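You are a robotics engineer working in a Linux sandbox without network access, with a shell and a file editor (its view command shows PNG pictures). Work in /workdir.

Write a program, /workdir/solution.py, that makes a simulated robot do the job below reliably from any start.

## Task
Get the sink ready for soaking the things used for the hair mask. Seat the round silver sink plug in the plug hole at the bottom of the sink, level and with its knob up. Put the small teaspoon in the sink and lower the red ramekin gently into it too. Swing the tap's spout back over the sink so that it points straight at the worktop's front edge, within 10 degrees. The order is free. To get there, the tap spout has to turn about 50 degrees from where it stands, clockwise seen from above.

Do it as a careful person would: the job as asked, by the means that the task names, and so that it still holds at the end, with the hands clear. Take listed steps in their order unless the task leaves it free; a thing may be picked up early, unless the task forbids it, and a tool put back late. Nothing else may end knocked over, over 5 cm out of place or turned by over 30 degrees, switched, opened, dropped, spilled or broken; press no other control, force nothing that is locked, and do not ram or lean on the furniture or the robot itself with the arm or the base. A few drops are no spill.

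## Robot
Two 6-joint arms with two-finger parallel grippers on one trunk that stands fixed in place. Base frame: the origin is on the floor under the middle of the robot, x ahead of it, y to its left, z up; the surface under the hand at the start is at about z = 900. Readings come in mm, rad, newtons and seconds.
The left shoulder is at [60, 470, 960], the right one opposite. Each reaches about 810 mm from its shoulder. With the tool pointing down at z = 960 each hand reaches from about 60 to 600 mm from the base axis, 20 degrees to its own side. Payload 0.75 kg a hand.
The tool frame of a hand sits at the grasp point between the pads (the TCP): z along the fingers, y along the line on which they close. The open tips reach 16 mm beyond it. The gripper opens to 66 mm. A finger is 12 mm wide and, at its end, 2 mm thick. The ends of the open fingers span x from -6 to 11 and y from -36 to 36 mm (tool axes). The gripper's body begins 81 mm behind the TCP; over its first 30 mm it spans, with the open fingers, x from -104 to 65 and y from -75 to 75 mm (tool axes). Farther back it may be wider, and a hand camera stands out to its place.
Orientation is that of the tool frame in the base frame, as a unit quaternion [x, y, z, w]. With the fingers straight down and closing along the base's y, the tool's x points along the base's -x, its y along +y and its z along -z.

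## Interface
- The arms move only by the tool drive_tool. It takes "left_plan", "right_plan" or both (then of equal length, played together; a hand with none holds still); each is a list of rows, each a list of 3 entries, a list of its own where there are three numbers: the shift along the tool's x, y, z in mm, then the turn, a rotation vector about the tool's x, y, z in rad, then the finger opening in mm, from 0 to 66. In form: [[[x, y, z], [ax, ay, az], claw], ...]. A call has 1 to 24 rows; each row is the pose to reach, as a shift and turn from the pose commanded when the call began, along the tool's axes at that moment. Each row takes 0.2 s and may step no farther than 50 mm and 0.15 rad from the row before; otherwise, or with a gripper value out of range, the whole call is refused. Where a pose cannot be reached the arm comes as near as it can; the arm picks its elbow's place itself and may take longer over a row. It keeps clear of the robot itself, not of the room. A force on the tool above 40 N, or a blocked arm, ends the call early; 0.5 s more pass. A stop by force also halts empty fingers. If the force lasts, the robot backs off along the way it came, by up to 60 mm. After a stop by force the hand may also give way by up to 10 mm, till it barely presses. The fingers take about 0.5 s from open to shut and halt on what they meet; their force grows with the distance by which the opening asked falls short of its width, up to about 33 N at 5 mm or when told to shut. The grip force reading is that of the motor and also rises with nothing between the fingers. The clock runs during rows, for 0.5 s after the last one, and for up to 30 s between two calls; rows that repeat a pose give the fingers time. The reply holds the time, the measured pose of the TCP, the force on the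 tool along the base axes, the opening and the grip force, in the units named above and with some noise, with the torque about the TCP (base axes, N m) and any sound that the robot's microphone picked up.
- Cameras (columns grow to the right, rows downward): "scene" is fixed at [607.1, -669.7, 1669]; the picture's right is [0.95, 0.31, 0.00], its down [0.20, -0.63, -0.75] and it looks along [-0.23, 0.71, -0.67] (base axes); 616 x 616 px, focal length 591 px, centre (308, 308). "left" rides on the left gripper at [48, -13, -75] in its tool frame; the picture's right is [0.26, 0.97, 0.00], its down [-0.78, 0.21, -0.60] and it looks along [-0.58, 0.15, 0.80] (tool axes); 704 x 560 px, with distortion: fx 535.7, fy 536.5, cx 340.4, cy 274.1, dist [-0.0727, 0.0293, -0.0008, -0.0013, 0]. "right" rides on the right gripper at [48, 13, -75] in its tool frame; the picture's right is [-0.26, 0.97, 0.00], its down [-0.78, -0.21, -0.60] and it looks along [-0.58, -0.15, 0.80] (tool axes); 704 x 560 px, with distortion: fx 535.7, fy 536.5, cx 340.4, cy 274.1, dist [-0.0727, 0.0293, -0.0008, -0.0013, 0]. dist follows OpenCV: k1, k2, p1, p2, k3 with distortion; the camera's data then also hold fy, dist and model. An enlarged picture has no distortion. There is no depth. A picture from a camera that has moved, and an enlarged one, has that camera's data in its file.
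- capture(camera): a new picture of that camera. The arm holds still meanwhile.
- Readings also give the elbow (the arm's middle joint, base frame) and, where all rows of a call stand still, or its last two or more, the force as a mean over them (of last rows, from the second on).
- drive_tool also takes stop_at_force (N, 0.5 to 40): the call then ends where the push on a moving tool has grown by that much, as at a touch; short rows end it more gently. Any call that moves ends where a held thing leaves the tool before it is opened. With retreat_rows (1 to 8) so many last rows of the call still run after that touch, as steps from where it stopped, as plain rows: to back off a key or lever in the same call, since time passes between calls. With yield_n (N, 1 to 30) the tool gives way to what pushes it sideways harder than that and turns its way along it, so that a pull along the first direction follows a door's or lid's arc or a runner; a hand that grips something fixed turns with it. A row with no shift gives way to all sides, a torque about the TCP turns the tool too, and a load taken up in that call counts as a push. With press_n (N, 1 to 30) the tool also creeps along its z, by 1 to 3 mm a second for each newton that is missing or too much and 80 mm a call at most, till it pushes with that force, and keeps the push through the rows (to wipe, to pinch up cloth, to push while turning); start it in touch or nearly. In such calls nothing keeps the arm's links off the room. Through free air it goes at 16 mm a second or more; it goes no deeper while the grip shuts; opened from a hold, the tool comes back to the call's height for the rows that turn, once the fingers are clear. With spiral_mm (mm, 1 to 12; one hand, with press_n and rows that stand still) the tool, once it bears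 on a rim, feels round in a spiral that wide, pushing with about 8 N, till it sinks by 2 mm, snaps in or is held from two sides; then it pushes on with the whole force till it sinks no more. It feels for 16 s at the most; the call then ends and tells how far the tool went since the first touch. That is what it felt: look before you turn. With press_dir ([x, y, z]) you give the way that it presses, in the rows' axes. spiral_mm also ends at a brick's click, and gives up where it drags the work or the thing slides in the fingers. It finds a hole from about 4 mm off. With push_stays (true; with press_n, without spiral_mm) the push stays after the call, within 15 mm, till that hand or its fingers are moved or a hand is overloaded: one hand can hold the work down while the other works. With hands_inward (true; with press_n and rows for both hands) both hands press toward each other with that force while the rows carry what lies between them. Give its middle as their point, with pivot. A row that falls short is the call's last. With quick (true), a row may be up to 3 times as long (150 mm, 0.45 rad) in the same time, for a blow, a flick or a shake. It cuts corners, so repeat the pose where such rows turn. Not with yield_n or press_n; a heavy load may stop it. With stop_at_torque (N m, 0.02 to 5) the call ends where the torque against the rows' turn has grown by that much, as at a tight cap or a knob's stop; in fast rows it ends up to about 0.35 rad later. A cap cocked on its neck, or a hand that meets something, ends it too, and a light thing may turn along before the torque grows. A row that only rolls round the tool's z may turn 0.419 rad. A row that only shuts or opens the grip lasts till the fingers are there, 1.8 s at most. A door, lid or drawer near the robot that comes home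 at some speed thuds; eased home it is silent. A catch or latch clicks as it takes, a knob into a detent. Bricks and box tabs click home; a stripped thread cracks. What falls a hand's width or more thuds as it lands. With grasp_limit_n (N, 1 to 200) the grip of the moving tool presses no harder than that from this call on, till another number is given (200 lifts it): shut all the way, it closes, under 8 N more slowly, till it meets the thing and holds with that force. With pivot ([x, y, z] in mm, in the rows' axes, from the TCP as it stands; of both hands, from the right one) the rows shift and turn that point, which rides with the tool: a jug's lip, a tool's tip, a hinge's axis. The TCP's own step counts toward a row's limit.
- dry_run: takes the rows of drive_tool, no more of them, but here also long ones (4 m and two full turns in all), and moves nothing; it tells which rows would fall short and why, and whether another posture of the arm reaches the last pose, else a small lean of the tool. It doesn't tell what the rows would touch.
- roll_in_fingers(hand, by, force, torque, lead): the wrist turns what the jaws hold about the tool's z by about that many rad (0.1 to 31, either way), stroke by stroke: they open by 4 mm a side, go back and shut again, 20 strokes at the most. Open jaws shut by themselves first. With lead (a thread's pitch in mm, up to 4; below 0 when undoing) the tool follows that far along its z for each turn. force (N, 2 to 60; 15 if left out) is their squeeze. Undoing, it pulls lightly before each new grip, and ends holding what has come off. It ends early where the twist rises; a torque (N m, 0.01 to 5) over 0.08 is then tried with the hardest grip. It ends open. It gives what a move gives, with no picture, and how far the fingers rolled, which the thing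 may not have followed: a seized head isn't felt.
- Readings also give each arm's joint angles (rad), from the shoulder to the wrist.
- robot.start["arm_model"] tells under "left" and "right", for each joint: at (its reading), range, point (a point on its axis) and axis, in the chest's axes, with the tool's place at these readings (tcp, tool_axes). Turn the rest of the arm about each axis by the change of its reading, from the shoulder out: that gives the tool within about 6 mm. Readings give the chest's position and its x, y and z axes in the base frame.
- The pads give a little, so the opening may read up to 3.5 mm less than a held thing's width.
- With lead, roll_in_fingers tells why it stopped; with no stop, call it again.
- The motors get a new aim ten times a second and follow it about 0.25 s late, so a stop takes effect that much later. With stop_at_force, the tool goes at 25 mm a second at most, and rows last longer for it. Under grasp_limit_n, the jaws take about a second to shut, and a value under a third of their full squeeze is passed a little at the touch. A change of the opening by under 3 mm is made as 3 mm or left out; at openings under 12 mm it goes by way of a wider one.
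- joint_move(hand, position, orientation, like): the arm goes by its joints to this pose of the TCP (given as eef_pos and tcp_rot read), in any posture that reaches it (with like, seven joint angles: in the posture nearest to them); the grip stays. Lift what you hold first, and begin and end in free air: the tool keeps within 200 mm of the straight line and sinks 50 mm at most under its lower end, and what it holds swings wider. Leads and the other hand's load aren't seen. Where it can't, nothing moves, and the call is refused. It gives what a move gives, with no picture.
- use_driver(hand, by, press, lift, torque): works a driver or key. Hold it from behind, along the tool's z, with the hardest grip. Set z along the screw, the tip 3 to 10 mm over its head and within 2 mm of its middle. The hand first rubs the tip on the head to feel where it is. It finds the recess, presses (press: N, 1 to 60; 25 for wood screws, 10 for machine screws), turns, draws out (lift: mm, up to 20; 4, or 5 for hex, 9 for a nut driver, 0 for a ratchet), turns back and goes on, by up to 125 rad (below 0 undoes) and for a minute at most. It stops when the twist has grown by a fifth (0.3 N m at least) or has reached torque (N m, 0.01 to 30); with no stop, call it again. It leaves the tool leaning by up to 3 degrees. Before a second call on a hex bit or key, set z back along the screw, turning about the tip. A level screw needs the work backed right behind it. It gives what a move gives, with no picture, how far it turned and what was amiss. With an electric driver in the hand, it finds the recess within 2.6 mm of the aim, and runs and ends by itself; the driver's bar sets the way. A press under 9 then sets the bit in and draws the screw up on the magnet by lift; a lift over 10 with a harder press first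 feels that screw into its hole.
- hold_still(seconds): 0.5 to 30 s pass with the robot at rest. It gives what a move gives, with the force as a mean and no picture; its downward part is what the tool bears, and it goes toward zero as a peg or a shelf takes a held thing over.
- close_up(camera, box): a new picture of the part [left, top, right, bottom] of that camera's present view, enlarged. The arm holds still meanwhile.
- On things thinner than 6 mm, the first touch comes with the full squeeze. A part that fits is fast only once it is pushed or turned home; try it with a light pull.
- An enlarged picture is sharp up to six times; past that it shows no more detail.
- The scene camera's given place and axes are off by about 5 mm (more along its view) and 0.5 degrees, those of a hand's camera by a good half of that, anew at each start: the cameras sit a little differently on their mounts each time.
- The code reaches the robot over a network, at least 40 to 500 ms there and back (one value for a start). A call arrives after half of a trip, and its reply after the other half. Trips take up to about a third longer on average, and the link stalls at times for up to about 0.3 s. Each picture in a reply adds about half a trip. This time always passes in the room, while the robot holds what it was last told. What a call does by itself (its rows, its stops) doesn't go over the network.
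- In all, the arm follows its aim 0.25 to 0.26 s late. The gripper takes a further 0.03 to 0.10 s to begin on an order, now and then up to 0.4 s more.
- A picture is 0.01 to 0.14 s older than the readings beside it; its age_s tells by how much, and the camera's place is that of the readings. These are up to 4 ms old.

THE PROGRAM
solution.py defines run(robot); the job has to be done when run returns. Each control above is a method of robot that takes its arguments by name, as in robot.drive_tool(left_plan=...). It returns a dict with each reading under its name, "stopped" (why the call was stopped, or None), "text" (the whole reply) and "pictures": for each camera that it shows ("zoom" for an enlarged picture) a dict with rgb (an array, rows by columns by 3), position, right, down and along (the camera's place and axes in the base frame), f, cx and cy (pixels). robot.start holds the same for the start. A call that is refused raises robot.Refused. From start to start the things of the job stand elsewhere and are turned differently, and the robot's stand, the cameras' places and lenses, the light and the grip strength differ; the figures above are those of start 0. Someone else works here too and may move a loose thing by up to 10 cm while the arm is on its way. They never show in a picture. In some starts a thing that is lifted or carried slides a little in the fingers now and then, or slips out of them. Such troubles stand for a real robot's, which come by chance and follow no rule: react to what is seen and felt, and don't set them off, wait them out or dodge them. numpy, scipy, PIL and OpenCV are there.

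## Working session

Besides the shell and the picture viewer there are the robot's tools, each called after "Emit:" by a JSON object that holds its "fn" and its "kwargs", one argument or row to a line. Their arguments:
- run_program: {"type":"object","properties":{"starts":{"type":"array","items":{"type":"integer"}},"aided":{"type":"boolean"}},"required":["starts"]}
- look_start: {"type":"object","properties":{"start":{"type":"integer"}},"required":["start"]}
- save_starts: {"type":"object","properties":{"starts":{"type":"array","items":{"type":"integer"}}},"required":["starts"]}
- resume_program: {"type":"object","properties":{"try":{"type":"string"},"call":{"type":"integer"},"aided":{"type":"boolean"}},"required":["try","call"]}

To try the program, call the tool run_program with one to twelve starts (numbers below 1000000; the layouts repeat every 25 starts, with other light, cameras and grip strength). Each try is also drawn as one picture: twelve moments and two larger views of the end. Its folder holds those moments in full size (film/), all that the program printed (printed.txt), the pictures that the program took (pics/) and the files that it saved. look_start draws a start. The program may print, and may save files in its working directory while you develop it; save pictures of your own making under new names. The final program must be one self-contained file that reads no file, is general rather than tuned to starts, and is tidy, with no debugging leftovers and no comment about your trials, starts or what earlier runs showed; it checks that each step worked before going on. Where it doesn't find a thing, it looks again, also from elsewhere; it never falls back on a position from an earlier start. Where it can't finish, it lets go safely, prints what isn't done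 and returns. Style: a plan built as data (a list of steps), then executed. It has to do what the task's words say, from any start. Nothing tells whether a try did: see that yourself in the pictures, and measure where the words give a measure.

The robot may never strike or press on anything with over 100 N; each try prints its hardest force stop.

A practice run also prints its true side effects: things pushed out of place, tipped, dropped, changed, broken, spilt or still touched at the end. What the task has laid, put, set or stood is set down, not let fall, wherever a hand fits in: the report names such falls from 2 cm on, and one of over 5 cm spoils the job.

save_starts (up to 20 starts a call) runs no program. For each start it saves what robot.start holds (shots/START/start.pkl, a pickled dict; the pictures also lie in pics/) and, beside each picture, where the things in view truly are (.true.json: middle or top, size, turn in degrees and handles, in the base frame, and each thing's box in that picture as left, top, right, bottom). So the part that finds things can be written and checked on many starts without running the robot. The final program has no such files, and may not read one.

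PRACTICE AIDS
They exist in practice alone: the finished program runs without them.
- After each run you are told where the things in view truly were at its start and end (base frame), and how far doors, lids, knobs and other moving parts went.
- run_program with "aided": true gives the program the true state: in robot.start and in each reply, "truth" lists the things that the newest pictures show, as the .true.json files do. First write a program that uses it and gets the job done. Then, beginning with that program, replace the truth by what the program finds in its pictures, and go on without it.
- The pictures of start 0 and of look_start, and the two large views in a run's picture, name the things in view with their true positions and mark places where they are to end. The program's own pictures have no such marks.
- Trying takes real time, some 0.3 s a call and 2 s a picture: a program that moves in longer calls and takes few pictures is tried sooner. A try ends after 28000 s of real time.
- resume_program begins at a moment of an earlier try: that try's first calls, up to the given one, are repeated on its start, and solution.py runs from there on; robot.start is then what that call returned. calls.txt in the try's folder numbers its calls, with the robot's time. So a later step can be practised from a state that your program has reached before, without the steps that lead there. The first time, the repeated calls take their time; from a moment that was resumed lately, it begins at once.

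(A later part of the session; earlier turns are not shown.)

Emit:
{"fn": "run_program", "kwargs": {
  "starts": [52,53,54,55,56,57,58,59,60,61,62,63]
}}

```text
start 52: the program ran to its end; ended at 361 s after 230 calls; force stops 0; side effects: none; picture: runs/028_start52/film.png
truly, at the start (base frame, mm): plug middle [278.0, 157.0, 913.0], turned -112.0 degrees; kitchen sink plug hole top [575.0, 278.0, 730.0], turned -90.0 degrees; teaspoon middle [270.0, 277.0, 907.0], turned -129.0 degrees; sink bowl middle [547.0, 278.0, 742.0], turned -90.0 degrees; ramekin middle [342.0, -122.0, 923.0], turned -80.0 degrees; tap spout middle [730.0, 218.0, 1172.0], turned to 50.0 degrees (shut 0.0, open 60.0); dish brush middle [420.0, 625.0, 920.0], turned 2.0 degrees; ramekin middle [550.0, -375.0, 923.0], turned -90.0 degrees; silicone spatula middle [518.0, -590.0, 906.0], turned -87.0 degrees; kitchen scale tare button middle [523.0, -281.0, 919.0], slid to -0.0 (shut 0.0, open 2.0); egg bowl middle [675.0, -490.0, 934.0], turned -90.0 degrees; egg middle [680.0, -469.0, 927.0], turned 84.0 degrees; egg middle [680.0, -510.0, 928.0], turned -83.0 degrees; sponge middle [650.0, 615.0, 916.0]
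truly, at the end (base frame, mm): plug middle [574.0, 277.0, 744.0], turned -80.0 degrees; kitchen sink plug hole top [575.0, 278.0, 730.0], turned -90.0 degrees; teaspoon middle [485.0, 371.0, 737.0], turned 6.0 degrees; sink bowl middle [547.0, 278.0, 742.0], turned -90.0 degrees; ramekin middle [486.0, 162.0, 753.0], turned -47.0 degrees; tap spout middle [702.0, 279.0, 1172.0], turned to -0.6 degrees (shut 0.0, open 60.0); dish brush middle [420.0, 625.0, 920.0], turned 2.0 degrees; ramekin middle [550.0, -375.0, 923.0], turned -90.0 degrees; silicone spatula middle [518.0, -590.0, 906.0], turned -87.0 degrees; kitchen scale tare button middle [523.0, -281.0, 919.0], slid to -0.0 (shut 0.0, open 2.0); egg bowl middle [675.0, -490.0, 934.0], turned -90.0 degrees; egg middle [680.0, -469.0, 927.0], turned 84.0 degrees; egg middle [680.0, -510.0, 928.0], turned -83.0 degrees
truly, parts that move: tap spout turns from 0 (shut) to 60 (open) degrees: 50 at the start, -0.6 to 50 on the way, -0.6 at the end; kitchen scale tare button slides from 0 (shut) to 2 (open) mm: -0 at the start, -0 to -0 on the way, -0 at the end; tap lever turns from 0 (shut) to 40 (open) degrees: 0 at the start, 0 to 0 on the way, 0 at the end; top left kitchen unit drawer slides from 0 (shut) to 475 (open) mm: 0 at the start, 0 to 0 on the way, 0 at the end; second left kitchen unit drawer slides from 0 (shut) to 475 (open) mm: 0 at the start, 0 to 0 on the way, 0 at the end

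start 53: the program ran to its end; ended at 322 s after 230 calls; force stops 0; side effects: none; picture: runs/028_start53/film.png
truly, at the start (base frame, mm): plug middle [314.0, 142.0, 913.0], turned -96.0 degrees; kitchen sink plug hole top [625.0, 328.0, 730.0], turned -90.0 degrees; teaspoon middle [327.0, 303.0, 907.0], turned 111.0 degrees; sink bowl middle [597.0, 328.0, 742.0], turned -90.0 degrees; ramekin middle [410.0, -19.0, 923.0], turned 149.0 degrees; tap spout middle [780.0, 268.0, 1172.0], turned to 50.0 degrees (shut 0.0, open 60.0); dish brush middle [470.0, 675.0, 920.0], turned 2.0 degrees; silicone spatula middle [568.0, -540.0, 906.0], turned -87.0 degrees; ramekin middle [600.0, -325.0, 923.0], turned -90.0 degrees; kitchen scale tare button middle [573.0, -231.0, 919.0], slid to -0.0 (shut 0.0, open 2.0)
truly, at the end (base frame, mm): plug middle [625.0, 329.0, 744.0], turned -56.0 degrees; kitchen sink plug hole top [625.0, 328.0, 730.0], turned -90.0 degrees; teaspoon middle [551.0, 423.0, 737.0], turned -178.0 degrees; sink bowl middle [597.0, 328.0, 742.0], turned -90.0 degrees; ramekin middle [536.0, 219.0, 753.0], turned 156.0 degrees; tap spout middle [752.0, 332.0, 1172.0], turned to -2.8 degrees (shut 0.0, open 60.0); silicone spatula middle [568.0, -540.0, 906.0], turned -87.0 degrees; ramekin middle [600.0, -325.0, 923.0], turned -90.0 degrees; kitchen scale tare button middle [573.0, -231.0, 919.0], slid to -0.0 (shut 0.0, open 2.0)
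truly, parts that move: tap spout turns from 0 (shut) to 60 (open) degrees: 50 at the start, -2.8 to 50 on the way, -2.8 at the end; kitchen scale tare button slides from 0 (shut) to 2 (open) mm: -0 at the start, -0 to -0 on the way, -0 at the end; tap lever turns from 0 (shut) to 40 (open) degrees: 0 at the start, 0 to 0 on the way, 0 at the end; left kitchen unit sink cupboard door turns from 0 (shut) to 94 (open) degrees: 0 at the start, 0 to 0 on the way, 0 at the end; top left kitchen unit drawer slides from 0 (shut) to 475 (open) mm: 0 at the start, 0 to 0 on the way, 0 at the end; second left kitchen unit drawer slides from 0 (shut) to 475 (open) mm: 0 at the start, 0 to 0 on the way, 0 at the end; right kitchen unit sink cupboard door turns from 0 (shut) to 94 (open) degrees: 0 at the start, 0 to 0 on the way, 0 at the end; kettle lid turns from 0 (shut) to 82 (open) degrees: -0 at the start, -0 to -0 on the way, -0 at the end

start 54: the program ran to its end; ended at 264 s after 173 calls; force stops 0; side effects: none; picture: runs/028_start54/film.png
truly, at the start (base frame, mm): plug middle [271.0, 171.0, 913.0], turned 121.0 degrees; kitchen sink plug hole top [575.0, 228.0, 730.0], turned -90.0 degrees; teaspoon middle [265.0, 410.0, 907.0], turned 107.0 degrees; sink bowl middle [547.0, 228.0, 742.0], turned -90.0 degrees; ramekin middle [272.0, 2.0, 923.0], turned 4.0 degrees; tap spout middle [730.0, 168.0, 1172.0], turned to 50.0 degrees (shut 0.0, open 60.0); dish brush middle [420.0, 575.0, 920.0], turned 2.0 degrees; ramekin middle [550.0, -425.0, 923.0], turned -90.0 degrees; silicone spatula middle [518.0, -640.0, 906.0], turned -87.0 degrees; sponge middle [650.0, 565.0, 916.0]; kitchen scale middle [605.0, -270.0, 909.0], turned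 -86.0 degrees; egg bowl middle [675.0, -540.0, 934.0], turned -90.0 degrees; egg middle [680.0, -519.0, 927.0], turned 84.0 degrees
truly, at the end (base frame, mm): plug middle [575.0, 227.0, 745.0], turned 154.0 degrees; kitchen sink plug hole top [575.0, 228.0, 730.0], turned -90.0 degrees; teaspoon middle [502.0, 323.0, 737.0], turned -172.0 degrees; sink bowl middle [547.0, 228.0, 742.0], turned -90.0 degrees; ramekin middle [489.0, 112.0, 753.0], turned 77.0 degrees; tap spout middle [702.0, 224.0, 1172.0], turned to 2.8 degrees (shut 0.0, open 60.0); dish brush middle [420.0, 575.0, 920.0], turned 2.0 degrees; ramekin middle [550.0, -425.0, 923.0], turned -90.0 degrees; silicone spatula middle [518.0, -640.0, 906.0], turned -87.0 degrees; sponge middle [650.0, 565.0, 916.0]; kitchen scale middle [605.0, -270.0, 909.0], turned -86.0 degrees; egg bowl middle [675.0, -540.0, 934.0], turned -90.0 degrees; egg middle [680.0, -519.0, 927.0], turned 84.0 degrees
truly, parts that move: tap spout turns from 0 (shut) to 60 (open) degrees: 50 at the start, 2.8 to 50 on the way, 2.8 at the end; tap lever turns from 0 (shut) to 40 (open) degrees: 0 at the start, 0 to 0 on the way, 0 at the end; kitchen scale tare button slides from 0 (shut) to 2 (open) mm: -0 at the start, -0 to -0 on the way, -0 at the end; kettle lid turns from 0 (shut) to 82 (open) degrees: -0 at the start, -0 to -0 on the way, -0 at the end

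start 55: the program ran to its end; ended at 342 s after 225 calls; force stops 0; side effects: none; picture: runs/028_start55/film.png
truly, at the start (base frame, mm): plug middle [275.0, 124.0, 913.0], turned -9.0 degrees; kitchen sink plug hole top [575.0, 278.0, 730.0], turned -90.0 degrees; teaspoon middle [277.0, 263.0, 908.0], turned 43.0 degrees; sink bowl middle [547.0, 278.0, 742.0], turned -90.0 degrees; ramekin middle [342.0, -146.0, 923.0], turned 129.0 degrees; tap spout middle [730.0, 218.0, 1172.0], turned to 50.0 degrees (shut 0.0, open 60.0); dish brush middle [420.0, 625.0, 920.0], turned 2.0 degrees; ramekin middle [550.0, -375.0, 923.0], turned -90.0 degrees; silicone spatula middle [518.0, -590.0, 906.0], turned -87.0 degrees; kitchen scale tare button middle [523.0, -281.0, 919.0], slid to -0.0 (shut 0.0, open 2.0); egg bowl middle [675.0, -490.0, 934.0], turned -90.0 degrees; egg middle [680.0, -469.0, 927.0], turned 84.0 degrees; egg middle [680.0, -510.0, 928.0], turned -83.0 degrees; sponge middle [650.0, 615.0, 916.0]
truly, at the end (base frame, mm): plug middle [574.0, 279.0, 744.0], turned 29.0 degrees; kitchen sink plug hole top [575.0, 278.0, 730.0], turned -90.0 degrees; teaspoon middle [479.0, 373.0, 737.0], turned 3.0 degrees; sink bowl middle [547.0, 278.0, 742.0], turned -90.0 degrees; ramekin middle [486.0, 165.0, 753.0], turned 132.0 degrees; tap spout middle [702.0, 281.0, 1172.0], turned to -2.1 degrees (shut 0.0, open 60.0); dish brush middle [420.0, 625.0, 920.0], turned 2.0 degrees; ramekin middle [550.0, -375.0, 923.0], turned -90.0 degrees; silicone spatula middle [518.0, -590.0, 906.0], turned -87.0 degrees; kitchen scale tare button middle [523.0, -281.0, 919.0], slid to -0.0 (shut 0.0, open 2.0); egg bowl middle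 [675.0, -490.0, 934.0], turned -90.0 degrees; egg middle [680.0, -469.0, 927.0], turned 84.0 degrees; egg middle [680.0, -510.0, 928.0], turned -83.0 degrees
truly, parts that move: tap spout turns from 0 (shut) to 60 (open) degrees: 50 at the start, -2.1 to 50 on the way, -2.1 at the end; kitchen scale tare button slides from 0 (shut) to 2 (open) mm: -0 at the start, -0 to -0 on the way, -0 at the end; tap lever turns from 0 (shut) to 40 (open) degrees: 0 at the start, 0 to 0 on the way, 0 at the end

start 56: the program ran to its end; ended at 984 s after 595 calls; force stops 0; side effects: none; picture: runs/028_start56/film.png
truly, at the start (base frame, mm): plug middle [258.0, 144.0, 913.0], turned -83.0 degrees; kitchen sink plug hole top [575.0, 278.0, 730.0], turned -90.0 degrees; teaspoon middle [276.0, 332.0, 907.0], turned -82.0 degrees; sink bowl middle [547.0, 278.0, 742.0], turned -90.0 degrees; ramekin middle [355.0, -57.0, 923.0], turned -25.0 degrees; tap spout middle [730.0, 218.0, 1172.0], turned to 50.0 degrees (shut 0.0, open 60.0); dish brush middle [420.0, 625.0, 920.0], turned 2.0 degrees; ramekin middle [550.0, -375.0, 923.0], turned -90.0 degrees; silicone spatula middle [518.0, -590.0, 906.0], turned -87.0 degrees; kitchen scale tare button middle [523.0, -281.0, 919.0], slid to -0.0 (shut 0.0, open 2.0); egg bowl middle [675.0, -490.0, 934.0], turned -90.0 degrees; egg middle [680.0, -469.0, 927.0], turned 84.0 degrees; egg middle [680.0, -510.0, 928.0], turned -83.0 degrees; sponge middle [650.0, 615.0, 916.0]
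truly, at the end (base frame, mm): plug middle [551.0, 211.0, 747.0], turned 52.0 degrees; kitchen sink plug hole top [575.0, 278.0, 730.0], turned -90.0 degrees; teaspoon middle [479.0, 370.0, 737.0], turned 7.0 degrees; sink bowl middle [547.0, 278.0, 742.0], turned -90.0 degrees; ramekin middle [489.0, 166.0, 753.0], turned 18.0 degrees; tap spout middle [702.0, 280.0, 1172.0], turned to -1.8 degrees (shut 0.0, open 60.0); dish brush middle [420.0, 625.0, 920.0], turned 2.0 degrees; ramekin middle [550.0, -375.0, 923.0], turned -90.0 degrees; silicone spatula middle [518.0, -590.0, 906.0], turned -87.0 degrees; kitchen scale tare button middle [523.0, -281.0, 919.0], slid to -0.0 (shut 0.0, open 2.0); egg bowl middle [675.0, -490.0, 934.0], turned -90.0 degrees; egg middle [680.0, -469.0, 927.0], turned 84.0 degrees; egg middle [680.0, -510.0, 928.0], turned -83.0 degrees
truly, parts that move: tap spout turns from 0 (shut) to 60 (open) degrees: 50 at the start, -1.8 to 50 on the way, -1.8 at the end; kitchen scale tare button slides from 0 (shut) to 2 (open) mm: -0 at the start, -0 to -0 on the way, -0 at the end; tap lever turns from 0 (shut) to 40 (open) degrees: 0 at the start, 0 to 0 on the way, 0 at the end; top left kitchen unit drawer slides from 0 (shut) to 475 (open) mm: 0 at the start, 0 to 0 on the way, 0 at the end; kettle switch turns from 0 (shut) to 14 (open) degrees: 0 at the start, 0 to 0 on the way, 0 at the end

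start 57: the program ran to its end; ended at 281 s after 183 calls; force stops 0; side effects: none; picture: runs/028_start57/film.png
truly, at the start (base frame, mm): plug middle [281.0, 131.0, 913.0], turned -163.0 degrees; kitchen sink plug hole top [575.0, 278.0, 730.0], turned -90.0 degrees; teaspoon middle [276.0, 286.0, 907.0], turned -116.0 degrees; sink bowl middle [547.0, 278.0, 742.0], turned -90.0 degrees; ramekin middle [282.0, -85.0, 923.0], turned -117.0 degrees; tap spout middle [730.0, 218.0, 1172.0], turned to 50.0 degrees (shut 0.0, open 60.0); dish brush middle [420.0, 625.0, 920.0], turned 2.0 degrees; ramekin middle [550.0, -375.0, 923.0], turned -90.0 degrees; silicone spatula middle [518.0, -590.0, 906.0], turned -87.0 degrees; kitchen scale tare button middle [523.0, -281.0, 919.0], slid to -0.0 (shut 0.0, open 2.0); egg bowl middle [675.0, -490.0, 934.0], turned -90.0 degrees; egg middle [680.0, -469.0, 927.0], turned 84.0 degrees; egg middle [680.0, -510.0, 928.0], turned -83.0 degrees
truly, at the end (base frame, mm): plug middle [573.0, 282.0, 744.0], turned -134.0 degrees; kitchen sink plug hole top [575.0, 278.0, 730.0], turned -90.0 degrees; teaspoon middle [501.0, 375.0, 737.0], turned -1.0 degrees; sink bowl middle [547.0, 278.0, 742.0], turned -90.0 degrees; ramekin middle [487.0, 168.0, 753.0], turned -65.0 degrees; tap spout middle [702.0, 279.0, 1172.0], turned to -1.0 degrees (shut 0.0, open 60.0); dish brush middle [420.0, 625.0, 920.0], turned 2.0 degrees; ramekin middle [550.0, -375.0, 923.0], turned -90.0 degrees; silicone spatula middle [518.0, -590.0, 906.0], turned -87.0 degrees; kitchen scale tare button middle [523.0, -281.0, 919.0], slid to -0.0 (shut 0.0, open 2.0); egg bowl middle [675.0, -490.0, 934.0], turned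 -90.0 degrees; egg middle [680.0, -469.0, 927.0], turned 84.0 degrees; egg middle [680.0, -510.0, 928.0], turned -83.0 degrees
truly, parts that move: tap spout turns from 0 (shut) to 60 (open) degrees: 50 at the start, -1.1 to 50 on the way, -1 at the end; kitchen scale tare button slides from 0 (shut) to 2 (open) mm: -0 at the start, -0 to -0 on the way, -0 at the end; tap lever turns from 0 (shut) to 40 (open) degrees: 0 at the start, 0 to 0 on the way, 0 at the end; top left kitchen unit drawer slides from 0 (shut) to 475 (open) mm: 0 at the start, 0 to 0 on the way, 0 at the end

start 58: the program ran to its end; ended at 242 s after 187 calls; force stops 0; side effects: none; picture: runs/028_start58/film.png
truly, at the start (base frame, mm): plug middle [324.0, 204.0, 913.0], turned -97.0 degrees; kitchen sink plug hole top [625.0, 328.0, 730.0], turned -90.0 degrees; teaspoon middle [343.0, 327.0, 907.0], turned -96.0 degrees; sink bowl middle [597.0, 328.0, 742.0], turned -90.0 degrees; ramekin middle [393.0, -28.0, 923.0], turned -115.0 degrees; tap spout middle [780.0, 268.0, 1172.0], turned to 50.0 degrees (shut 0.0, open 60.0); dish brush middle [470.0, 675.0, 920.0], turned 2.0 degrees; silicone spatula middle [568.0, -540.0, 906.0], turned -87.0 degrees; ramekin middle [600.0, -325.0, 923.0], turned -90.0 degrees; kitchen scale tare button middle [573.0, -231.0, 919.0], slid to -0.0 (shut 0.0, open 2.0)
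truly, at the end (base frame, mm): plug middle [625.0, 329.0, 744.0], turned -67.0 degrees; kitchen sink plug hole top [625.0, 328.0, 730.0], turned -90.0 degrees; teaspoon middle [534.0, 418.0, 737.0], turned 6.0 degrees; sink bowl middle [597.0, 328.0, 742.0], turned -90.0 degrees; ramekin middle [542.0, 214.0, 753.0], turned -101.0 degrees; tap spout middle [752.0, 331.0, 1172.0], turned to -2.1 degrees (shut 0.0, open 60.0); silicone spatula middle [568.0, -540.0, 906.0], turned -87.0 degrees; ramekin middle [600.0, -325.0, 923.0], turned -90.0 degrees; kitchen scale tare button middle [573.0, -231.0, 919.0], slid to -0.0 (shut 0.0, open 2.0)
truly, parts that move: tap spout turns from 0 (shut) to 60 (open) degrees: 50 at the start, -2.1 to 50 on the way, -2.1 at the end; kitchen scale tare button slides from 0 (shut) to 2 (open) mm: -0 at the start, -0 to -0 on the way, -0 at the end; tap lever turns from 0 (shut) to 40 (open) degrees: 0 at the start, 0 to 0 on the way, 0 at the end; left kitchen unit sink cupboard door turns from 0 (shut) to 94 (open) degrees: 0 at the start, 0 to 0 on the way, 0 at the end; top left kitchen unit drawer slides from 0 (shut) to 475 (open) mm: 0 at the start, 0 to 0 on the way, 0 at the end; right kitchen unit sink cupboard door turns from 0 (shut) to 94 (open) degrees: 0 at the start, 0 to 0 on the way, 0 at the end; kettle lid turns from 0 (shut) to 82 (open) degrees: -0 at the start, -0 to -0 on the way, -0 at the end; kettle switch turns from 0 (shut) to 14 (open) degrees: 0 at the start, 0 to 0 on the way, 0 at the end

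start 59: the program ran to its end; ended at 246 s after 181 calls; force stops 0; side effects: none; picture: runs/028_start59/film.png
truly, at the start (base frame, mm): plug middle [265.0, 118.0, 913.0], turned -157.0 degrees; kitchen sink plug hole top [575.0, 328.0, 730.0], turned -90.0 degrees; teaspoon middle [265.0, 293.0, 907.0], turned 117.0 degrees; sink bowl middle [547.0, 328.0, 742.0], turned -90.0 degrees; ramekin middle [322.0, -77.0, 923.0], turned -63.0 degrees; tap spout middle [730.0, 268.0, 1172.0], turned to 50.0 degrees (shut 0.0, open 60.0); dish brush middle [420.0, 675.0, 920.0], turned 2.0 degrees; silicone spatula middle [518.0, -540.0, 906.0], turned -87.0 degrees; ramekin middle [550.0, -325.0, 923.0], turned -90.0 degrees; kitchen scale tare button middle [523.0, -231.0, 919.0], slid to -0.0 (shut 0.0, open 2.0); spoon middle [585.0, -645.0, 909.0], turned -82.0 degrees; egg bowl middle [675.0, -440.0, 934.0], turned -90.0 degrees; egg middle [680.0, -460.0, 928.0], turned -83.0 degrees; egg middle [680.0, -419.0, 927.0], turned 84.0 degrees
truly, at the end (base frame, mm): plug middle [575.0, 328.0, 743.0], turned -112.0 degrees; kitchen sink plug hole top [575.0, 328.0, 730.0], turned -90.0 degrees; teaspoon middle [499.0, 425.0, 737.0], turned -176.0 degrees; sink bowl middle [547.0, 328.0, 742.0], turned -90.0 degrees; ramekin middle [486.0, 216.0, 753.0], turned -21.0 degrees; tap spout middle [702.0, 329.0, 1172.0], turned to -0.8 degrees (shut 0.0, open 60.0); dish brush middle [420.0, 675.0, 920.0], turned 2.0 degrees; silicone spatula middle [518.0, -540.0, 906.0], turned -87.0 degrees; ramekin middle [550.0, -325.0, 923.0], turned -90.0 degrees; kitchen scale tare button middle [523.0, -231.0, 919.0], slid to -0.0 (shut 0.0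, open 2.0); spoon middle [585.0, -645.0, 909.0], turned -82.0 degrees; egg bowl middle [675.0, -440.0, 934.0], turned -90.0 degrees; egg middle [680.0, -460.0, 928.0], turned -83.0 degrees; egg middle [680.0, -419.0, 927.0], turned 84.0 degrees
truly, parts that move: tap spout turns from 0 (shut) to 60 (open) degrees: 50 at the start, -0.8 to 50.1 on the way, -0.8 at the end; kitchen scale tare button slides from 0 (shut) to 2 (open) mm: -0 at the start, -0 to -0 on the way, -0 at the end; tap lever turns from 0 (shut) to 40 (open) degrees: 0 at the start, 0 to 0 on the way, 0 at the end

start 60: the program ran to its end; ended at 281 s after 212 calls; force stops 0; side effects: none; picture: runs/028_start60/film.png
truly, at the start (base frame, mm): plug middle [268.0, 52.0, 913.0], turned -81.0 degrees; kitchen sink plug hole top [575.0, 278.0, 730.0], turned -90.0 degrees; teaspoon middle [291.0, 347.0, 907.0], turned -101.0 degrees; sink bowl middle [547.0, 278.0, 742.0], turned -90.0 degrees; ramekin middle [359.0, -69.0, 923.0], turned -26.0 degrees; tap spout middle [730.0, 218.0, 1172.0], turned to 50.0 degrees (shut 0.0, open 60.0); dish brush middle [420.0, 625.0, 920.0], turned 2.0 degrees; ramekin middle [550.0, -375.0, 923.0], turned -90.0 degrees; silicone spatula middle [518.0, -590.0, 906.0], turned -87.0 degrees; kitchen scale tare button middle [523.0, -281.0, 919.0], slid to -0.0 (shut 0.0, open 2.0); egg bowl middle [675.0, -490.0, 934.0], turned -90.0 degrees; egg middle [680.0, -469.0, 927.0], turned 84.0 degrees; egg middle [680.0, -510.0, 928.0], turned -83.0 degrees; sponge middle [650.0, 615.0, 916.0]
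truly, at the end (base frame, mm): plug middle [574.0, 279.0, 744.0], turned -38.0 degrees; kitchen sink plug hole top [575.0, 278.0, 730.0], turned -90.0 degrees; teaspoon middle [504.0, 371.0, 737.0], turned 7.0 degrees; sink bowl middle [547.0, 278.0, 742.0], turned -90.0 degrees; ramekin middle [488.0, 164.0, 753.0], turned -23.0 degrees; tap spout middle [702.0, 280.0, 1172.0], turned to -1.2 degrees (shut 0.0, open 60.0); dish brush middle [420.0, 625.0, 920.0], turned 2.0 degrees; ramekin middle [550.0, -375.0, 923.0], turned -90.0 degrees; silicone spatula middle [518.0, -590.0, 906.0], turned -87.0 degrees; kitchen scale tare button middle [523.0, -281.0, 919.0], slid to -0.0 (shut 0.0, open 2.0); egg bowl middle [675.0, -490.0, 934.0], turned -90.0 degrees; egg middle [680.0, -469.0, 927.0], turned 84.0 degrees; egg middle [680.0, -510.0, 928.0], turned -83.0 degrees
truly, parts that move: tap spout turns from 0 (shut) to 60 (open) degrees: 50 at the start, -1.2 to 50 on the way, -1.2 at the end; kitchen scale tare button slides from 0 (shut) to 2 (open) mm: -0 at the start, -0 to -0 on the way, -0 at the end; tap lever turns from 0 (shut) to 40 (open) degrees: 0 at the start, 0 to 0 on the way, 0 at the end

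start 61: the program ran to its end; ended at 312 s after 180 calls; force stops 0; side effects: none; picture: runs/028_start61/film.png
truly, at the start (base frame, mm): plug middle [278.0, 232.0, 913.0], turned -98.0 degrees; kitchen sink plug hole top [575.0, 278.0, 730.0], turned -90.0 degrees; teaspoon middle [296.0, 393.0, 907.0], turned 79.0 degrees; sink bowl middle [547.0, 278.0, 742.0], turned -90.0 degrees; ramekin middle [306.0, -49.0, 923.0], turned 43.0 degrees; tap spout middle [730.0, 218.0, 1172.0], turned to 50.0 degrees (shut 0.0, open 60.0); dish brush middle [420.0, 625.0, 920.0], turned 2.0 degrees; ramekin middle [550.0, -375.0, 923.0], turned -90.0 degrees; silicone spatula middle [518.0, -590.0, 906.0], turned -87.0 degrees; kitchen scale tare button middle [523.0, -281.0, 919.0], slid to -0.0 (shut 0.0, open 2.0); egg bowl middle [675.0, -490.0, 934.0], turned -90.0 degrees; egg middle [680.0, -469.0, 927.0], turned 84.0 degrees; egg middle [680.0, -510.0, 928.0], turned -83.0 degrees; sponge middle [650.0, 615.0, 916.0]
truly, at the end (base frame, mm): plug middle [577.0, 278.0, 744.0], turned -67.0 degrees; kitchen sink plug hole top [575.0, 278.0, 730.0], turned -90.0 degrees; teaspoon middle [501.0, 381.0, 737.0], turned 178.0 degrees; sink bowl middle [547.0, 278.0, 742.0], turned -90.0 degrees; ramekin middle [481.0, 171.0, 753.0], turned 57.0 degrees; tap spout middle [702.0, 279.0, 1172.0], turned to -0.5 degrees (shut 0.0, open 60.0); dish brush middle [420.0, 625.0, 920.0], turned 2.0 degrees; ramekin middle [550.0, -375.0, 923.0], turned -90.0 degrees; silicone spatula middle [518.0, -590.0, 906.0], turned -87.0 degrees; kitchen scale tare button middle [523.0, -281.0, 919.0], slid to -0.0 (shut 0.0, open 2.0); egg bowl middle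 [675.0, -490.0, 934.0], turned -90.0 degrees; egg middle [680.0, -469.0, 927.0], turned 84.0 degrees; egg middle [680.0, -510.0, 928.0], turned -83.0 degrees; sponge middle [650.0, 615.0, 916.0]
truly, parts that move: tap spout turns from 0 (shut) to 60 (open) degrees: 50 at the start, -0.5 to 50 on the way, -0.5 at the end; kitchen scale tare button slides from 0 (shut) to 2 (open) mm: -0 at the start, -0 to -0 on the way, -0 at the end; tap lever turns from 0 (shut) to 40 (open) degrees: 0 at the start, 0 to 0 on the way, 0 at the end

start 62: the program ran to its end; ended at 340 s after 211 calls; force stops 0; side effects: none; picture: runs/028_start62/film.png
truly, at the start (base frame, mm): plug middle [272.0, 173.0, 913.0], turned -46.0 degrees; kitchen sink plug hole top [575.0, 328.0, 730.0], turned -90.0 degrees; teaspoon middle [281.0, 455.0, 907.0], turned -114.0 degrees; sink bowl middle [547.0, 328.0, 742.0], turned -90.0 degrees; ramekin middle [306.0, -30.0, 923.0], turned 107.0 degrees; tap spout middle [730.0, 268.0, 1172.0], turned to 50.0 degrees (shut 0.0, open 60.0); dish brush middle [420.0, 675.0, 920.0], turned 2.0 degrees; silicone spatula middle [518.0, -540.0, 906.0], turned -87.0 degrees; ramekin middle [550.0, -325.0, 923.0], turned -90.0 degrees; kitchen scale tare button middle [523.0, -231.0, 919.0], slid to -0.0 (shut 0.0, open 2.0); spoon middle [585.0, -645.0, 909.0], turned -82.0 degrees; egg bowl middle [675.0, -440.0, 934.0], turned -90.0 degrees; egg middle [680.0, -460.0, 928.0], turned -83.0 degrees; egg middle [680.0, -419.0, 927.0], turned 84.0 degrees
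truly, at the end (base frame, mm): plug middle [575.0, 327.0, 743.0], turned -13.0 degrees; kitchen sink plug hole top [575.0, 328.0, 730.0], turned -90.0 degrees; teaspoon middle [518.0, 423.0, 737.0], turned -173.0 degrees; sink bowl middle [547.0, 328.0, 742.0], turned -90.0 degrees; ramekin middle [488.0, 209.0, 753.0], turned 134.0 degrees; tap spout middle [702.0, 326.0, 1172.0], turned to 1.7 degrees (shut 0.0, open 60.0); dish brush middle [420.0, 675.0, 920.0], turned 2.0 degrees; silicone spatula middle [518.0, -540.0, 906.0], turned -87.0 degrees; ramekin middle [550.0, -325.0, 923.0], turned -90.0 degrees; kitchen scale tare button middle [523.0, -231.0, 919.0], slid to -0.0 (shut 0.0, open 2.0); spoon middle [585.0, -645.0, 909.0], turned -82.0 degrees; egg bowl middle [675.0, -440.0, 934.0], turned -90.0 degrees; egg middle [680.0, -460.0, 928.0], turned -83.0 degrees; egg middle [680.0, -419.0, 927.0], turned 84.0 degrees
truly, parts that move: tap spout turns from 0 (shut) to 60 (open) degrees: 50 at the start, 1.7 to 50 on the way, 1.7 at the end; kitchen scale tare button slides from 0 (shut) to 2 (open) mm: -0 at the start, -0 to -0 on the way, -0 at the end; tap lever turns from 0 (shut) to 40 (open) degrees: 0 at the start, 0 to 0 on the way, 0 at the end; top left kitchen unit drawer slides from 0 (shut) to 475 (open) mm: 0 at the start, 0 to 0 on the way, 0 at the end; kettle lid turns from 0 (shut) to 82 (open) degrees: -0 at the start, -0 to -0 on the way, -0 at the end

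start 63: the program ran to its end; ended at 289 s after 213 calls; force stops 0; side effects: ramekin was dropped, not set down; ramekin was let fall 15 cm into its place; picture: runs/028_start63/film.png
truly, at the start (base frame, mm): plug middle [268.0, 195.0, 913.0], turned 140.0 degrees; kitchen sink plug hole top [575.0, 228.0, 730.0], turned -90.0 degrees; teaspoon middle [280.0, 405.0, 907.0], turned 111.0 degrees; sink bowl middle [547.0, 228.0, 742.0], turned -90.0 degrees; ramekin middle [274.0, 72.0, 923.0], turned -100.0 degrees; tap spout middle [730.0, 168.0, 1172.0], turned to 50.0 degrees (shut 0.0, open 60.0); dish brush middle [420.0, 575.0, 920.0], turned 2.0 degrees; ramekin middle [550.0, -425.0, 923.0], turned -90.0 degrees; kitchen scale tare button middle [523.0, -331.0, 919.0], slid to -0.0 (shut 0.0, open 2.0); silicone spatula middle [518.0, -640.0, 906.0], turned -87.0 degrees; sponge middle [650.0, 565.0, 916.0]; kitchen scale middle [605.0, -270.0, 909.0], turned -86.0 degrees; egg bowl middle [675.0, -540.0, 934.0], turned -90.0 degrees; egg middle [680.0, -519.0, 927.0], turned 84.0 degrees
truly, at the end (base frame, mm): plug middle [575.0, 229.0, 744.0], turned 168.0 degrees; kitchen sink plug hole top [575.0, 228.0, 730.0], turned -90.0 degrees; teaspoon middle [497.0, 324.0, 737.0], turned -178.0 degrees; sink bowl middle [547.0, 228.0, 742.0], turned -90.0 degrees; ramekin middle [472.0, 117.0, 753.0], turned 62.0 degrees; tap spout middle [702.0, 229.0, 1172.0], turned to -0.7 degrees (shut 0.0, open 60.0); dish brush middle [420.0, 575.0, 920.0], turned 2.0 degrees; ramekin middle [550.0, -425.0, 923.0], turned -90.0 degrees; kitchen scale tare button middle [523.0, -331.0, 919.0], slid to -0.0 (shut 0.0, open 2.0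); silicone spatula middle [518.0, -640.0, 906.0], turned -87.0 degrees; sponge middle [650.0, 565.0, 916.0]; kitchen scale middle [605.0, -270.0, 909.0], turned -86.0 degrees; egg bowl middle [675.0, -540.0, 934.0], turned -90.0 degrees; egg middle [680.0, -519.0, 927.0], turned 84.0 degrees
truly, parts that move: tap spout turns from 0 (shut) to 60 (open) degrees: 50 at the start, -0.7 to 50 on the way, -0.7 at the end; kitchen scale tare button slides from 0 (shut) to 2 (open) mm: -0 at the start, -0 to -0 on the way, -0 at the end; tap lever turns from 0 (shut) to 40 (open) degrees: 0 at the start, 0 to 0 on the way, 0 at the end; kettle switch turns from 0 (shut) to 14 (open) degrees: 0 at the start, 0 to 0 on the way, 0 at the end
```

```bash
cd /workdir; cut -c1-170 runs/028_start56/out.txt | head -90; echo; echo ======; cut -c1-170 runs/028_start63/out.txt
```

```text
[10] hole [576.4  272.1  734.11] True yaw -0.002
[10] Done: find the sink and its plug hole
[12] Done: clear the scene camera's view
[20] Done: look over the worktop
[22] confirm plug [263.21 130.87 901.88  -0.02  -0.03   0.  ] 0.86
[25] near plug [257.86 133.72 903.22  -0.03  -0.04  -0.  ]
[29] near plug [258.1  133.45 902.3   -0.04  -0.04  -0.  ]
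[31] near plug [257.49 133.9  902.26  -0.04  -0.04  -0.  ]
[34] gripped plug left 19.4 turn 1 tilt 20
[37] Setback while trying to seat the plug in the plug hole: it slipped out of the fingers
[49] survey []
[51] scan plug [307.9  317.93 704.8   -0.     0.02  -0.  ] 0.07
[53] scan plug [574.85 202.4  733.87  -0.03   0.    -0.  ] 0.19
[55] scan plug [495.5  166.96 762.41  -0.01  -0.01   0.  ] 0.07
[57] scan plug [222.12  93.25 863.83  -0.03   0.03  -0.  ] 0.00
[59] scan plug [321.83 350.05 872.11  -0.01  -0.    -0.  ] 0.11
[61] scan plug [426.63 458.3  735.23   0.     0.     0.  ] 0.11
[64] scan plug [575.7  215.08 727.9   -0.    -0.03  -0.  ] 0.21
[67] scan plug [572.1  206.32 707.94  -0.05  -0.    -0.  ] 0.35
[69] scan plug [375.66 -92.86 899.57   0.02   0.03  -0.  ] 0.29
[71] scan plug [ 402.61 -145.42  889.05   -0.01    0.01    0.  ] 0.30
[73] scan plug [371.82 527.03 890.48  -0.    -0.02   0.  ] 0.16
[75] scan plug [699.07 461.3  735.02  -0.04   0.04  -0.  ] 0.27
[78] scan plug [ 514.64 -141.76  900.25    0.01    0.01    0.  ] 0.14
[80] scan plug [ 235.7  -147.61  882.74   -0.      0.     -0.  ] 0.08
[80] Setback while trying to seat the plug in the plug hole: the plug was not found
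[91] survey []
[93] scan plug [366.42 525.61 898.86   0.02  -0.    -0.  ] 0.16
[95] scan plug [215.83 374.94 869.05  -0.04   0.01  -0.  ] 0.00
[97] scan plug [221.25 100.58 868.34  -0.02   0.05   0.  ] 0.00
[99] scan plug [ 389.49 -125.75  870.      0.02    0.04   -0.  ] 0.21
[102] scan plug [ 230.35 -153.37  898.01    0.01   -0.01   -0.  ] 0.00
[105] scan plug [386.27 -91.33 918.7   -0.08  -0.03  -0.  ] 0.33
[108] scan plug [ 514.11 -141.43  900.92    0.01    0.01    0.  ] 0.12
[111] scan plug [592.98 205.12 703.37  -0.02  -0.01   0.  ] 0.19
[113] scan plug [495.68 166.19 762.69  -0.02  -0.01  -0.  ] 0.08
[115] scan plug [420.09 463.04 722.32  -0.01   0.    -0.  ] 0.11
[118] scan plug [574.85 215.28 730.45  -0.01  -0.02  -0.  ] 0.24
[121] scan plug [572.16 206.34 706.41  -0.04   0.01  -0.  ] 0.34
[123] scan plug [680.4  454.63 758.61  -0.02   0.08  -0.  ] 0.29
[123] Setback while trying to seat the plug in the plug hole: the plug was not found
[134] survey []
[136] scan plug [312.36 395.91 888.17   0.03   0.01  -0.  ] 0.16
[138] scan plug [208.95 378.19 869.4   -0.02   0.02   0.  ] 0.00
[140] scan plug [221.26 100.37 866.71   0.     0.02   0.  ] 0.00
[142] scan plug [ 380.63 -102.94  888.97   -0.      0.01    0.  ] 0.27
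[145] scan plug [ 231.   -175.06  912.96   -0.      0.01    0.  ] 0.05
[148] scan plug [386.37 -91.42 918.22  -0.07  -0.03  -0.  ] 0.32
[151] scan plug [ 514.49 -141.51  900.13    0.02   -0.     -0.  ] 0.13
[154] scan plug [589.71 206.62 703.69  -0.03   0.03  -0.  ] 0.20
[156] scan plug [353.25 235.71 720.64   0.     0.01  -0.  ] 0.09
[158] scan plug [426.51 458.09 735.25   0.01   0.     0.  ] 0.12
[161] scan plug [574.26 214.01 751.69   0.01  -0.04   0.  ] 0.24
[164] scan plug [572.08 206.2  707.    -0.05   0.01  -0.  ] 0.33
[166] scan plug [725.42 469.65 703.85  -0.04   0.03   0.  ] 0.28
[166] Setback while trying to seat the plug in the plug hole: the plug was not found
[177] survey []
[179] scan plug [373.   528.43 888.68   0.01  -0.02  -0.  ] 0.15
[181] scan plug [211.77 378.63 872.74  -0.02  -0.     0.  ] 0.00
[183] scan plug [222.37  99.73 866.04   0.01   0.03  -0.  ] 0.00
[185] scan plug [374.71 -92.15 901.35   0.02   0.03   0.  ] 0.29
[188] scan plug [ 232.09 -151.52  868.88    0.02   -0.01    0.  ] 0.06
[191] scan plug [374.98 -97.45 919.57   0.     0.02  -0.  ] 0.34
[194] scan plug [ 515.22 -141.74  900.28    0.02    0.      0.  ] 0.14
[197] scan plug [561.29 198.43 761.73  -0.02   0.03   0.  ] 0.21
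[199] scan plug [353.46 233.29 719.36   0.01   0.01  -0.  ] 0.09
[201] scan plug [426.74 458.06 735.65  -0.     0.01  -0.  ] 0.11
[204] scan plug [572.23 215.9  731.18  -0.01  -0.01   0.  ] 0.23
[207] scan plug [572.23 206.34 707.91  -0.03   0.01  -0.  ] 0.32
[209] scan plug [722.31 470.31 706.78  -0.04   0.02  -0.  ] 0.27
[209] Setback while trying to seat the plug in the plug hole: the plug was not found
[220] survey []
[222] scan plug [365.97 526.29 899.34   0.02  -0.01  -0.  ] 0.17
[224] scan plug [216.67 374.11 868.04  -0.05   0.05  -0.  ] 0.00
[226] scan plug [221.55  99.74 866.7   -0.02   0.04  -0.  ] 0.00
[228] scan plug [ 389.2  -125.44  870.62    0.01    0.04   -0.  ] 0.27
[231] scan plug [ 232.08 -150.65  886.21   -0.01   -0.01   -0.  ] 0.06
[234] scan plug [386.7  -91.6  918.25  -0.07  -0.05   0.  ] 0.32
[237] scan plug [ 514.12 -141.76  900.39    0.02   -0.     -0.  ] 0.13
[240] scan plug [591.97 205.92 703.44  -0.03  -0.01  -0.  ] 0.18
[242] scan plug [353.25 232.88 719.76   0.     0.01   0.  ] 0.09
[244] scan plug [424.87 456.62 736.28   0.01   0.     0.  ] 0.10
[247] scan plug [578.13 214.19 720.34  -0.02  -0.02  -0.  ] 0.27
[250] scan plug [564.04 223.11 762.32  -0.03   0.07   0.  ] 0.45
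[252] scan plug [677.78 455.5  758.43  -0.02   0.    -0.  ] 0.26
[252] Setback while trying to seat the plug in the plug hole: the plug was not found
[263] survey []
[265] scan plug [372.39 527.83 889.59   0.02  -0.02  -0.  ] 0.16
[267] scan plug [208.8  378.76 871.79  -0.03  -0.    -0.  ] 0.00
[269] scan plug [221.67 100.21 867.18  -0.01   0.02  -0.  ] 0.00

======
[10] hole [576.65 227.29 732.29] True yaw 0.008
[10] Done: find the sink and its plug hole
[12] Done: clear the scene camera's view
[20] Done: look over the worktop
[22] confirm plug [267.02 187.75 901.56  -0.02   0.01  -0.  ] 0.90
[25] near plug [265.31 189.13 902.56  -0.04   0.01  -0.  ]
[27] near plug [265.28 189.11 902.37  -0.03   0.01   0.  ]
[29] near plug [265.42 190.14 902.21  -0.04   0.01   0.  ]
[32] gripped plug left 19.7 turn -0 tilt 20
[53] touch -1.0 op 19.7
[59] seat plug [-0.5  0.5  0. ] [576.71 225.33 730.48  -0.02  -0.01   0.  ]
[59] Done: seat the plug in the plug hole
[62] confirm teaspoon [283.01 400.16 901.19   0.02  -0.02   1.98] 0.90
[65] near teaspoon [279.22 402.24 900.46   0.     0.     1.95]
[67] near teaspoon [279.84 401.02 900.41   0.     0.     1.95]
[81] touch -0.2 op 23.8
[82] gripped teaspoon left 5.1 turn -50 tilt 0
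[82] spot [-75.  95.   0.] 5
[104] touch -2.7 op 5.1
[112] confirm teaspoon [501.35 321.09 731.66  -0.     0.02   3.22] 0.86
[112] Done: put the teaspoon in the sink
[115] confirm red ramekin [268.56  66.91 907.92  -0.01   0.02   0.  ] 1.00
[117] near red ramekin [271.91  61.25 899.54  -0.08   0.03   0.  ]
[122] near red ramekin [271.82  67.21 904.11  -0.     0.01  -0.  ]
[126] gripped red ramekin left 5.4 turn -6 tilt 0
[126] spot [ -90. -115.    0.] 5
[129] Setback while trying to lower the red ramekin into the sink: it slipped out of the fingers
[141] survey []
[143] scan red ramekin [467.53  84.38 735.6   -0.    -0.01   0.  ] 1.00
[145] confirm red ramekin [466.76  85.71 735.88  -0.01  -0.01   0.  ] 1.00
[149] near red ramekin [468.58  88.48 733.12   0.01  -0.03  -0.  ]
[153] gripped red ramekin left 5.1 turn 26 tilt 0
[153] spot [-105. -115.    0.] -13
[180] touch 1.0 op 4.8
[188] confirm red ramekin [471.44 111.47 736.16  -0.01  -0.    -0.  ] 0.99
[188] Done: lower the red ramekin into the sink
[192] seat plug [0.  0.5 0. ] [576.48 225.08 730.34  -0.02  -0.    -0.  ]
[192] Done: see that the plug is still seated
[195] spout 49.3 0.92
[212] spout -1.2 0.87
[212] Done: swing the spout straight
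[213] Done: take the hands clear
[213] cpu 18
```

View /workdir/runs/028_start56/film.png

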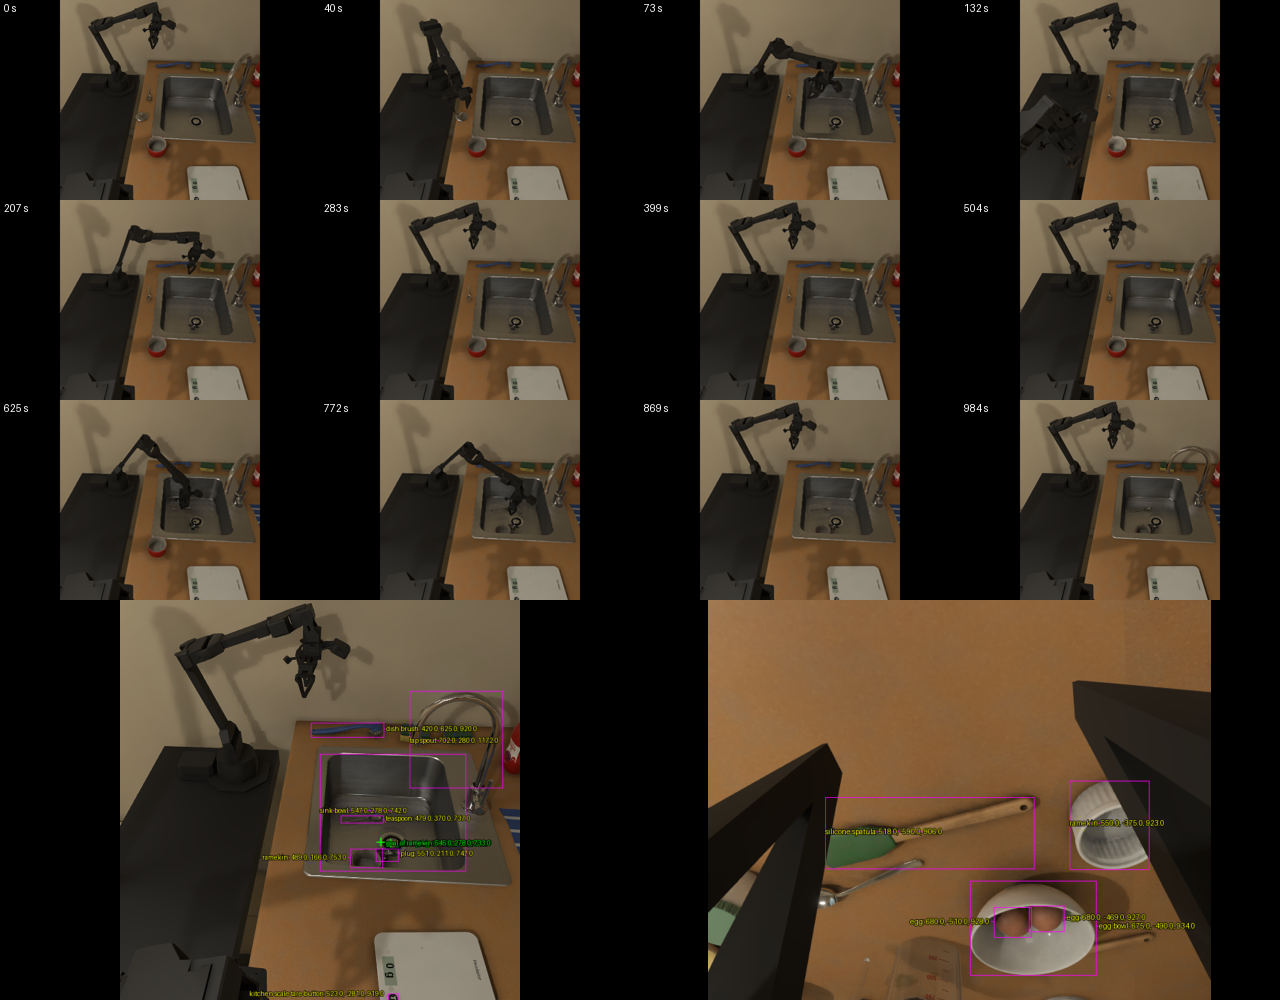

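```bash
cd /workdir && cat dev/lg.py; cat dev/ov.py; cat /tmp/w1.py; python3 dev/lg.py 028_start56 33 40
```

```text
"""usage: lg.py RUN from to  -> table of calls;  lg.py RUN pics COLS W idx..."""
import sys, pickle, glob, numpy as np, cv2
from scipy.spatial.transform import Rotation as R
np.set_printoptions(suppress=True, linewidth=220)
def load(run):
    d = glob.glob(f'/workdir/runs/{run}*')[0] if not run.startswith('/') else run
    return pickle.load(open(d + '/log.pkl', 'rb'))
def mont(ims, cols, w, out='/tmp/a.png'):
    ims = [cv2.resize(i, (w, int(w * 560 / 704)), interpolation=cv2.INTER_AREA) for i in ims]
    while len(ims) % cols: ims.append(ims[0] * 0)
    m = np.vstack([np.hstack(ims[i:i + cols]) for i in range(0, len(ims), cols)])
    cv2.imwrite(out, m[..., ::-1])
if __name__ == '__main__':
    start, log = load(sys.argv[1])
    if sys.argv[2] == 'pics':
        ims = []
        for i in sys.argv[5:]:
            im = np.ascontiguousarray(list(log[int(i) - 1][2]['pictures'].values())[0]['rgb']).copy()
            cv2.putText(im, i, (5, 30), 0, 1, (255, 255, 0), 2); ims.append(im)
        mont(ims, int(sys.argv[3]), int(sys.argv[4]))
    else:
        for i in range(int(sys.argv[2]), min(int(sys.argv[3]), len(log)) + 1):
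            n, k, r = log[i - 1]
            if 'left_eef_pos' not in r: print(i, n, k if n != 'dry_run' else ''); continue
            s = 'right' if 'right_plan' in k or k.get('hand') == 'right' else 'left'
            p = k.get(s + '_plan', [[[0, 0, 0], [0, 0, 0], -1]])
            A = R.from_quat(r[s + '_tcp_rot']).as_matrix()
            tilt = np.degrees(np.arccos(-A[2, 2])); yaw = np.degrees(np.arctan2(A[1, 1], A[0, 1])) - 90
            print(i, s[0], len(p), 'd', (A @ p[-1][0]).round(1), 'g', round(p[-1][2]), '| at', np.round(r[s + '_eef_pos'], 1), f'y{yaw:.0f} t{tilt:.0f}', 'F', np.round(r[s + '_wrist_force']).astype(int), 'op', r[s + '_opening'],
                  *(['J', np.round(r[s + '_joint angles'], 2), np.round(r[s+'_elbow'])] if len(sys.argv) > 4 else []), (r['stopped'] or '')[:70])
import sys; sys.path.insert(0,'/workdir/dev')
from lg import *
import main as M
from main import *
def view_at(start, log, idx, side='left'):
    """Rebuild the calibrated view of call idx (1-based)."""
    class Rb: pass
    rb = Rb(); rb.start = start
    h = Hand(rb, side); v = None
    for i, (n, k, r) in enumerate(log[:idx]):
        if side + '_eef_pos' in r: h.read(r)
        if n == 'capture' and k['camera'] == side and (h.looks < 6 or i == idx - 1):
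            rb.capture = lambda camera, r=r: r
            v = h.look()
    return v, h
def draw(im, view, shape, pose, col=(0, 255, 0), s=1):
    uv, n = view.trace(shape, np.array(pose, float)[None])
    for u in uv[0]: cv2.circle(im, (int((u[0] + .5) * s * 8), int((u[1] + .5) * s * 8)), 10, col, -1, cv2.LINE_AA, 3)
    return im
import sys; sys.path.insert(0,'/workdir/dev')
from ov import *
start,log=load('027_start21')
ims=[]
for i in (47,51,69):
    v,h=view_at(start,log,i); best=[]
    rng=np.random.default_rng(1)
    P=np.array([np.r_[x,y,755,2.43*np.cos(a),2.43*np.sin(a),0] for x in range(385,440,3) for y in range(180,240,3) for a in rad(np.arange(0,360,15))])
    sh=np.vstack([ring(34,3,60),ring(29,0,50)])
    val=v.match(sh,P,5)
    f=best_of(v.fit(sh,P[k],(2,6,.06,0)) for k in np.argsort(-val)[:30:3])
    p=f[0]; n=-Rotation.from_rotvec(p[3:]*[1,1,0]).apply(UP)
    print(i,p.round(2),round(f[1],2),'tilt',np.degrees(np.arccos(n[2])).round(1),'raised az',np.degrees(bearing(-n)).round())
    for z in (0,3): print(' z',z,[ (r,round(float(v.match(ring(r,z,60),p[None],1.2)[0]),2)) for r in (3,4,5,6,24,25,26,27,28,29,30,31,32,33,34,35)])
    s=4; uv=v.project(p[:3]); im=cv2.resize(v.rgb,None,fx=s,fy=s,interpolation=cv2.INTER_CUBIC); im=(255*(im/255)**.6).astype(np.uint8); raw=im.copy(); draw(im,v,sh,p,s=s)
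    for m in (raw,im):
        m=cv2.copyMakeBorder(m,600,600,600,600,0); x,y=(uv*s+600).astype(int); ims.append(np.ascontiguousarray(m[y-280:y+280,x-352:x+352]))
mont(ims[::2]+ims[1::2],3,460)
33 l 1 d [-0.4  1.1 -4.6] g 66 | at [256.3 135.3 932.6] y-59 t20 F [ 1 -1  6] op 66.0 
34 l 3 d [0. 0. 0.] g 0 | at [256.  135.5 931.4] y-59 t20 F [ 2 -2  9] op 19.4 
35 l 4 d [ 0.3 -1.  33.5] g 0 | at [254.3 138.7 950.3] y-59 t18 F [ 1 -1 -9] op 19.4 
36 l 2 d [ 0.1 -0.5 14.6] g 0 | at [254.6 137.8 964.8] y-59 t18 F [ 1  0 -9] op 19.4 
37 l 20 d [260.3 228.5   1.8] g 0 | at [403.  200.4 978.5] y-41 t20 F [ 6 -5  5] op 0.0 stopped in row 10 (left hand): the held thing left the tool; the comma
38 l 3 d [0. 0. 0.] g 20 | at [402.4 200.9 978. ] y-41 t19 F [ 4 -3  2] op 20.0 
39 l 6 d [-11.5  10.2  47.6] g 20 | at [ 389.9  211.8 1014.6] y-41 t18 F [ 1 -2 -8] op 20.0 
40 l 3 d [0. 0. 0.] g 66 | at [ 389.9  212.1 1017.5] y-41 t18 F [-1  0 -7] op 65.5 
```

```bash
cd /workdir && python3 dev/lg.py 028_start56 pics 2 640 52 63 66 249 && echo done
```

```text
Traceback (most recent call last):
  File "/workdir/dev/lg.py", line 18, in <module>
    im = np.ascontiguousarray(list(log[int(i) - 1][2]['pictures'].values())[0]['rgb']).copy()
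                              ~~~~~~~~~~~~~~~~~~~~~~~~~~~~~~~~~~~~~~~~~~~~~^^^
IndexError: list index out of range
```

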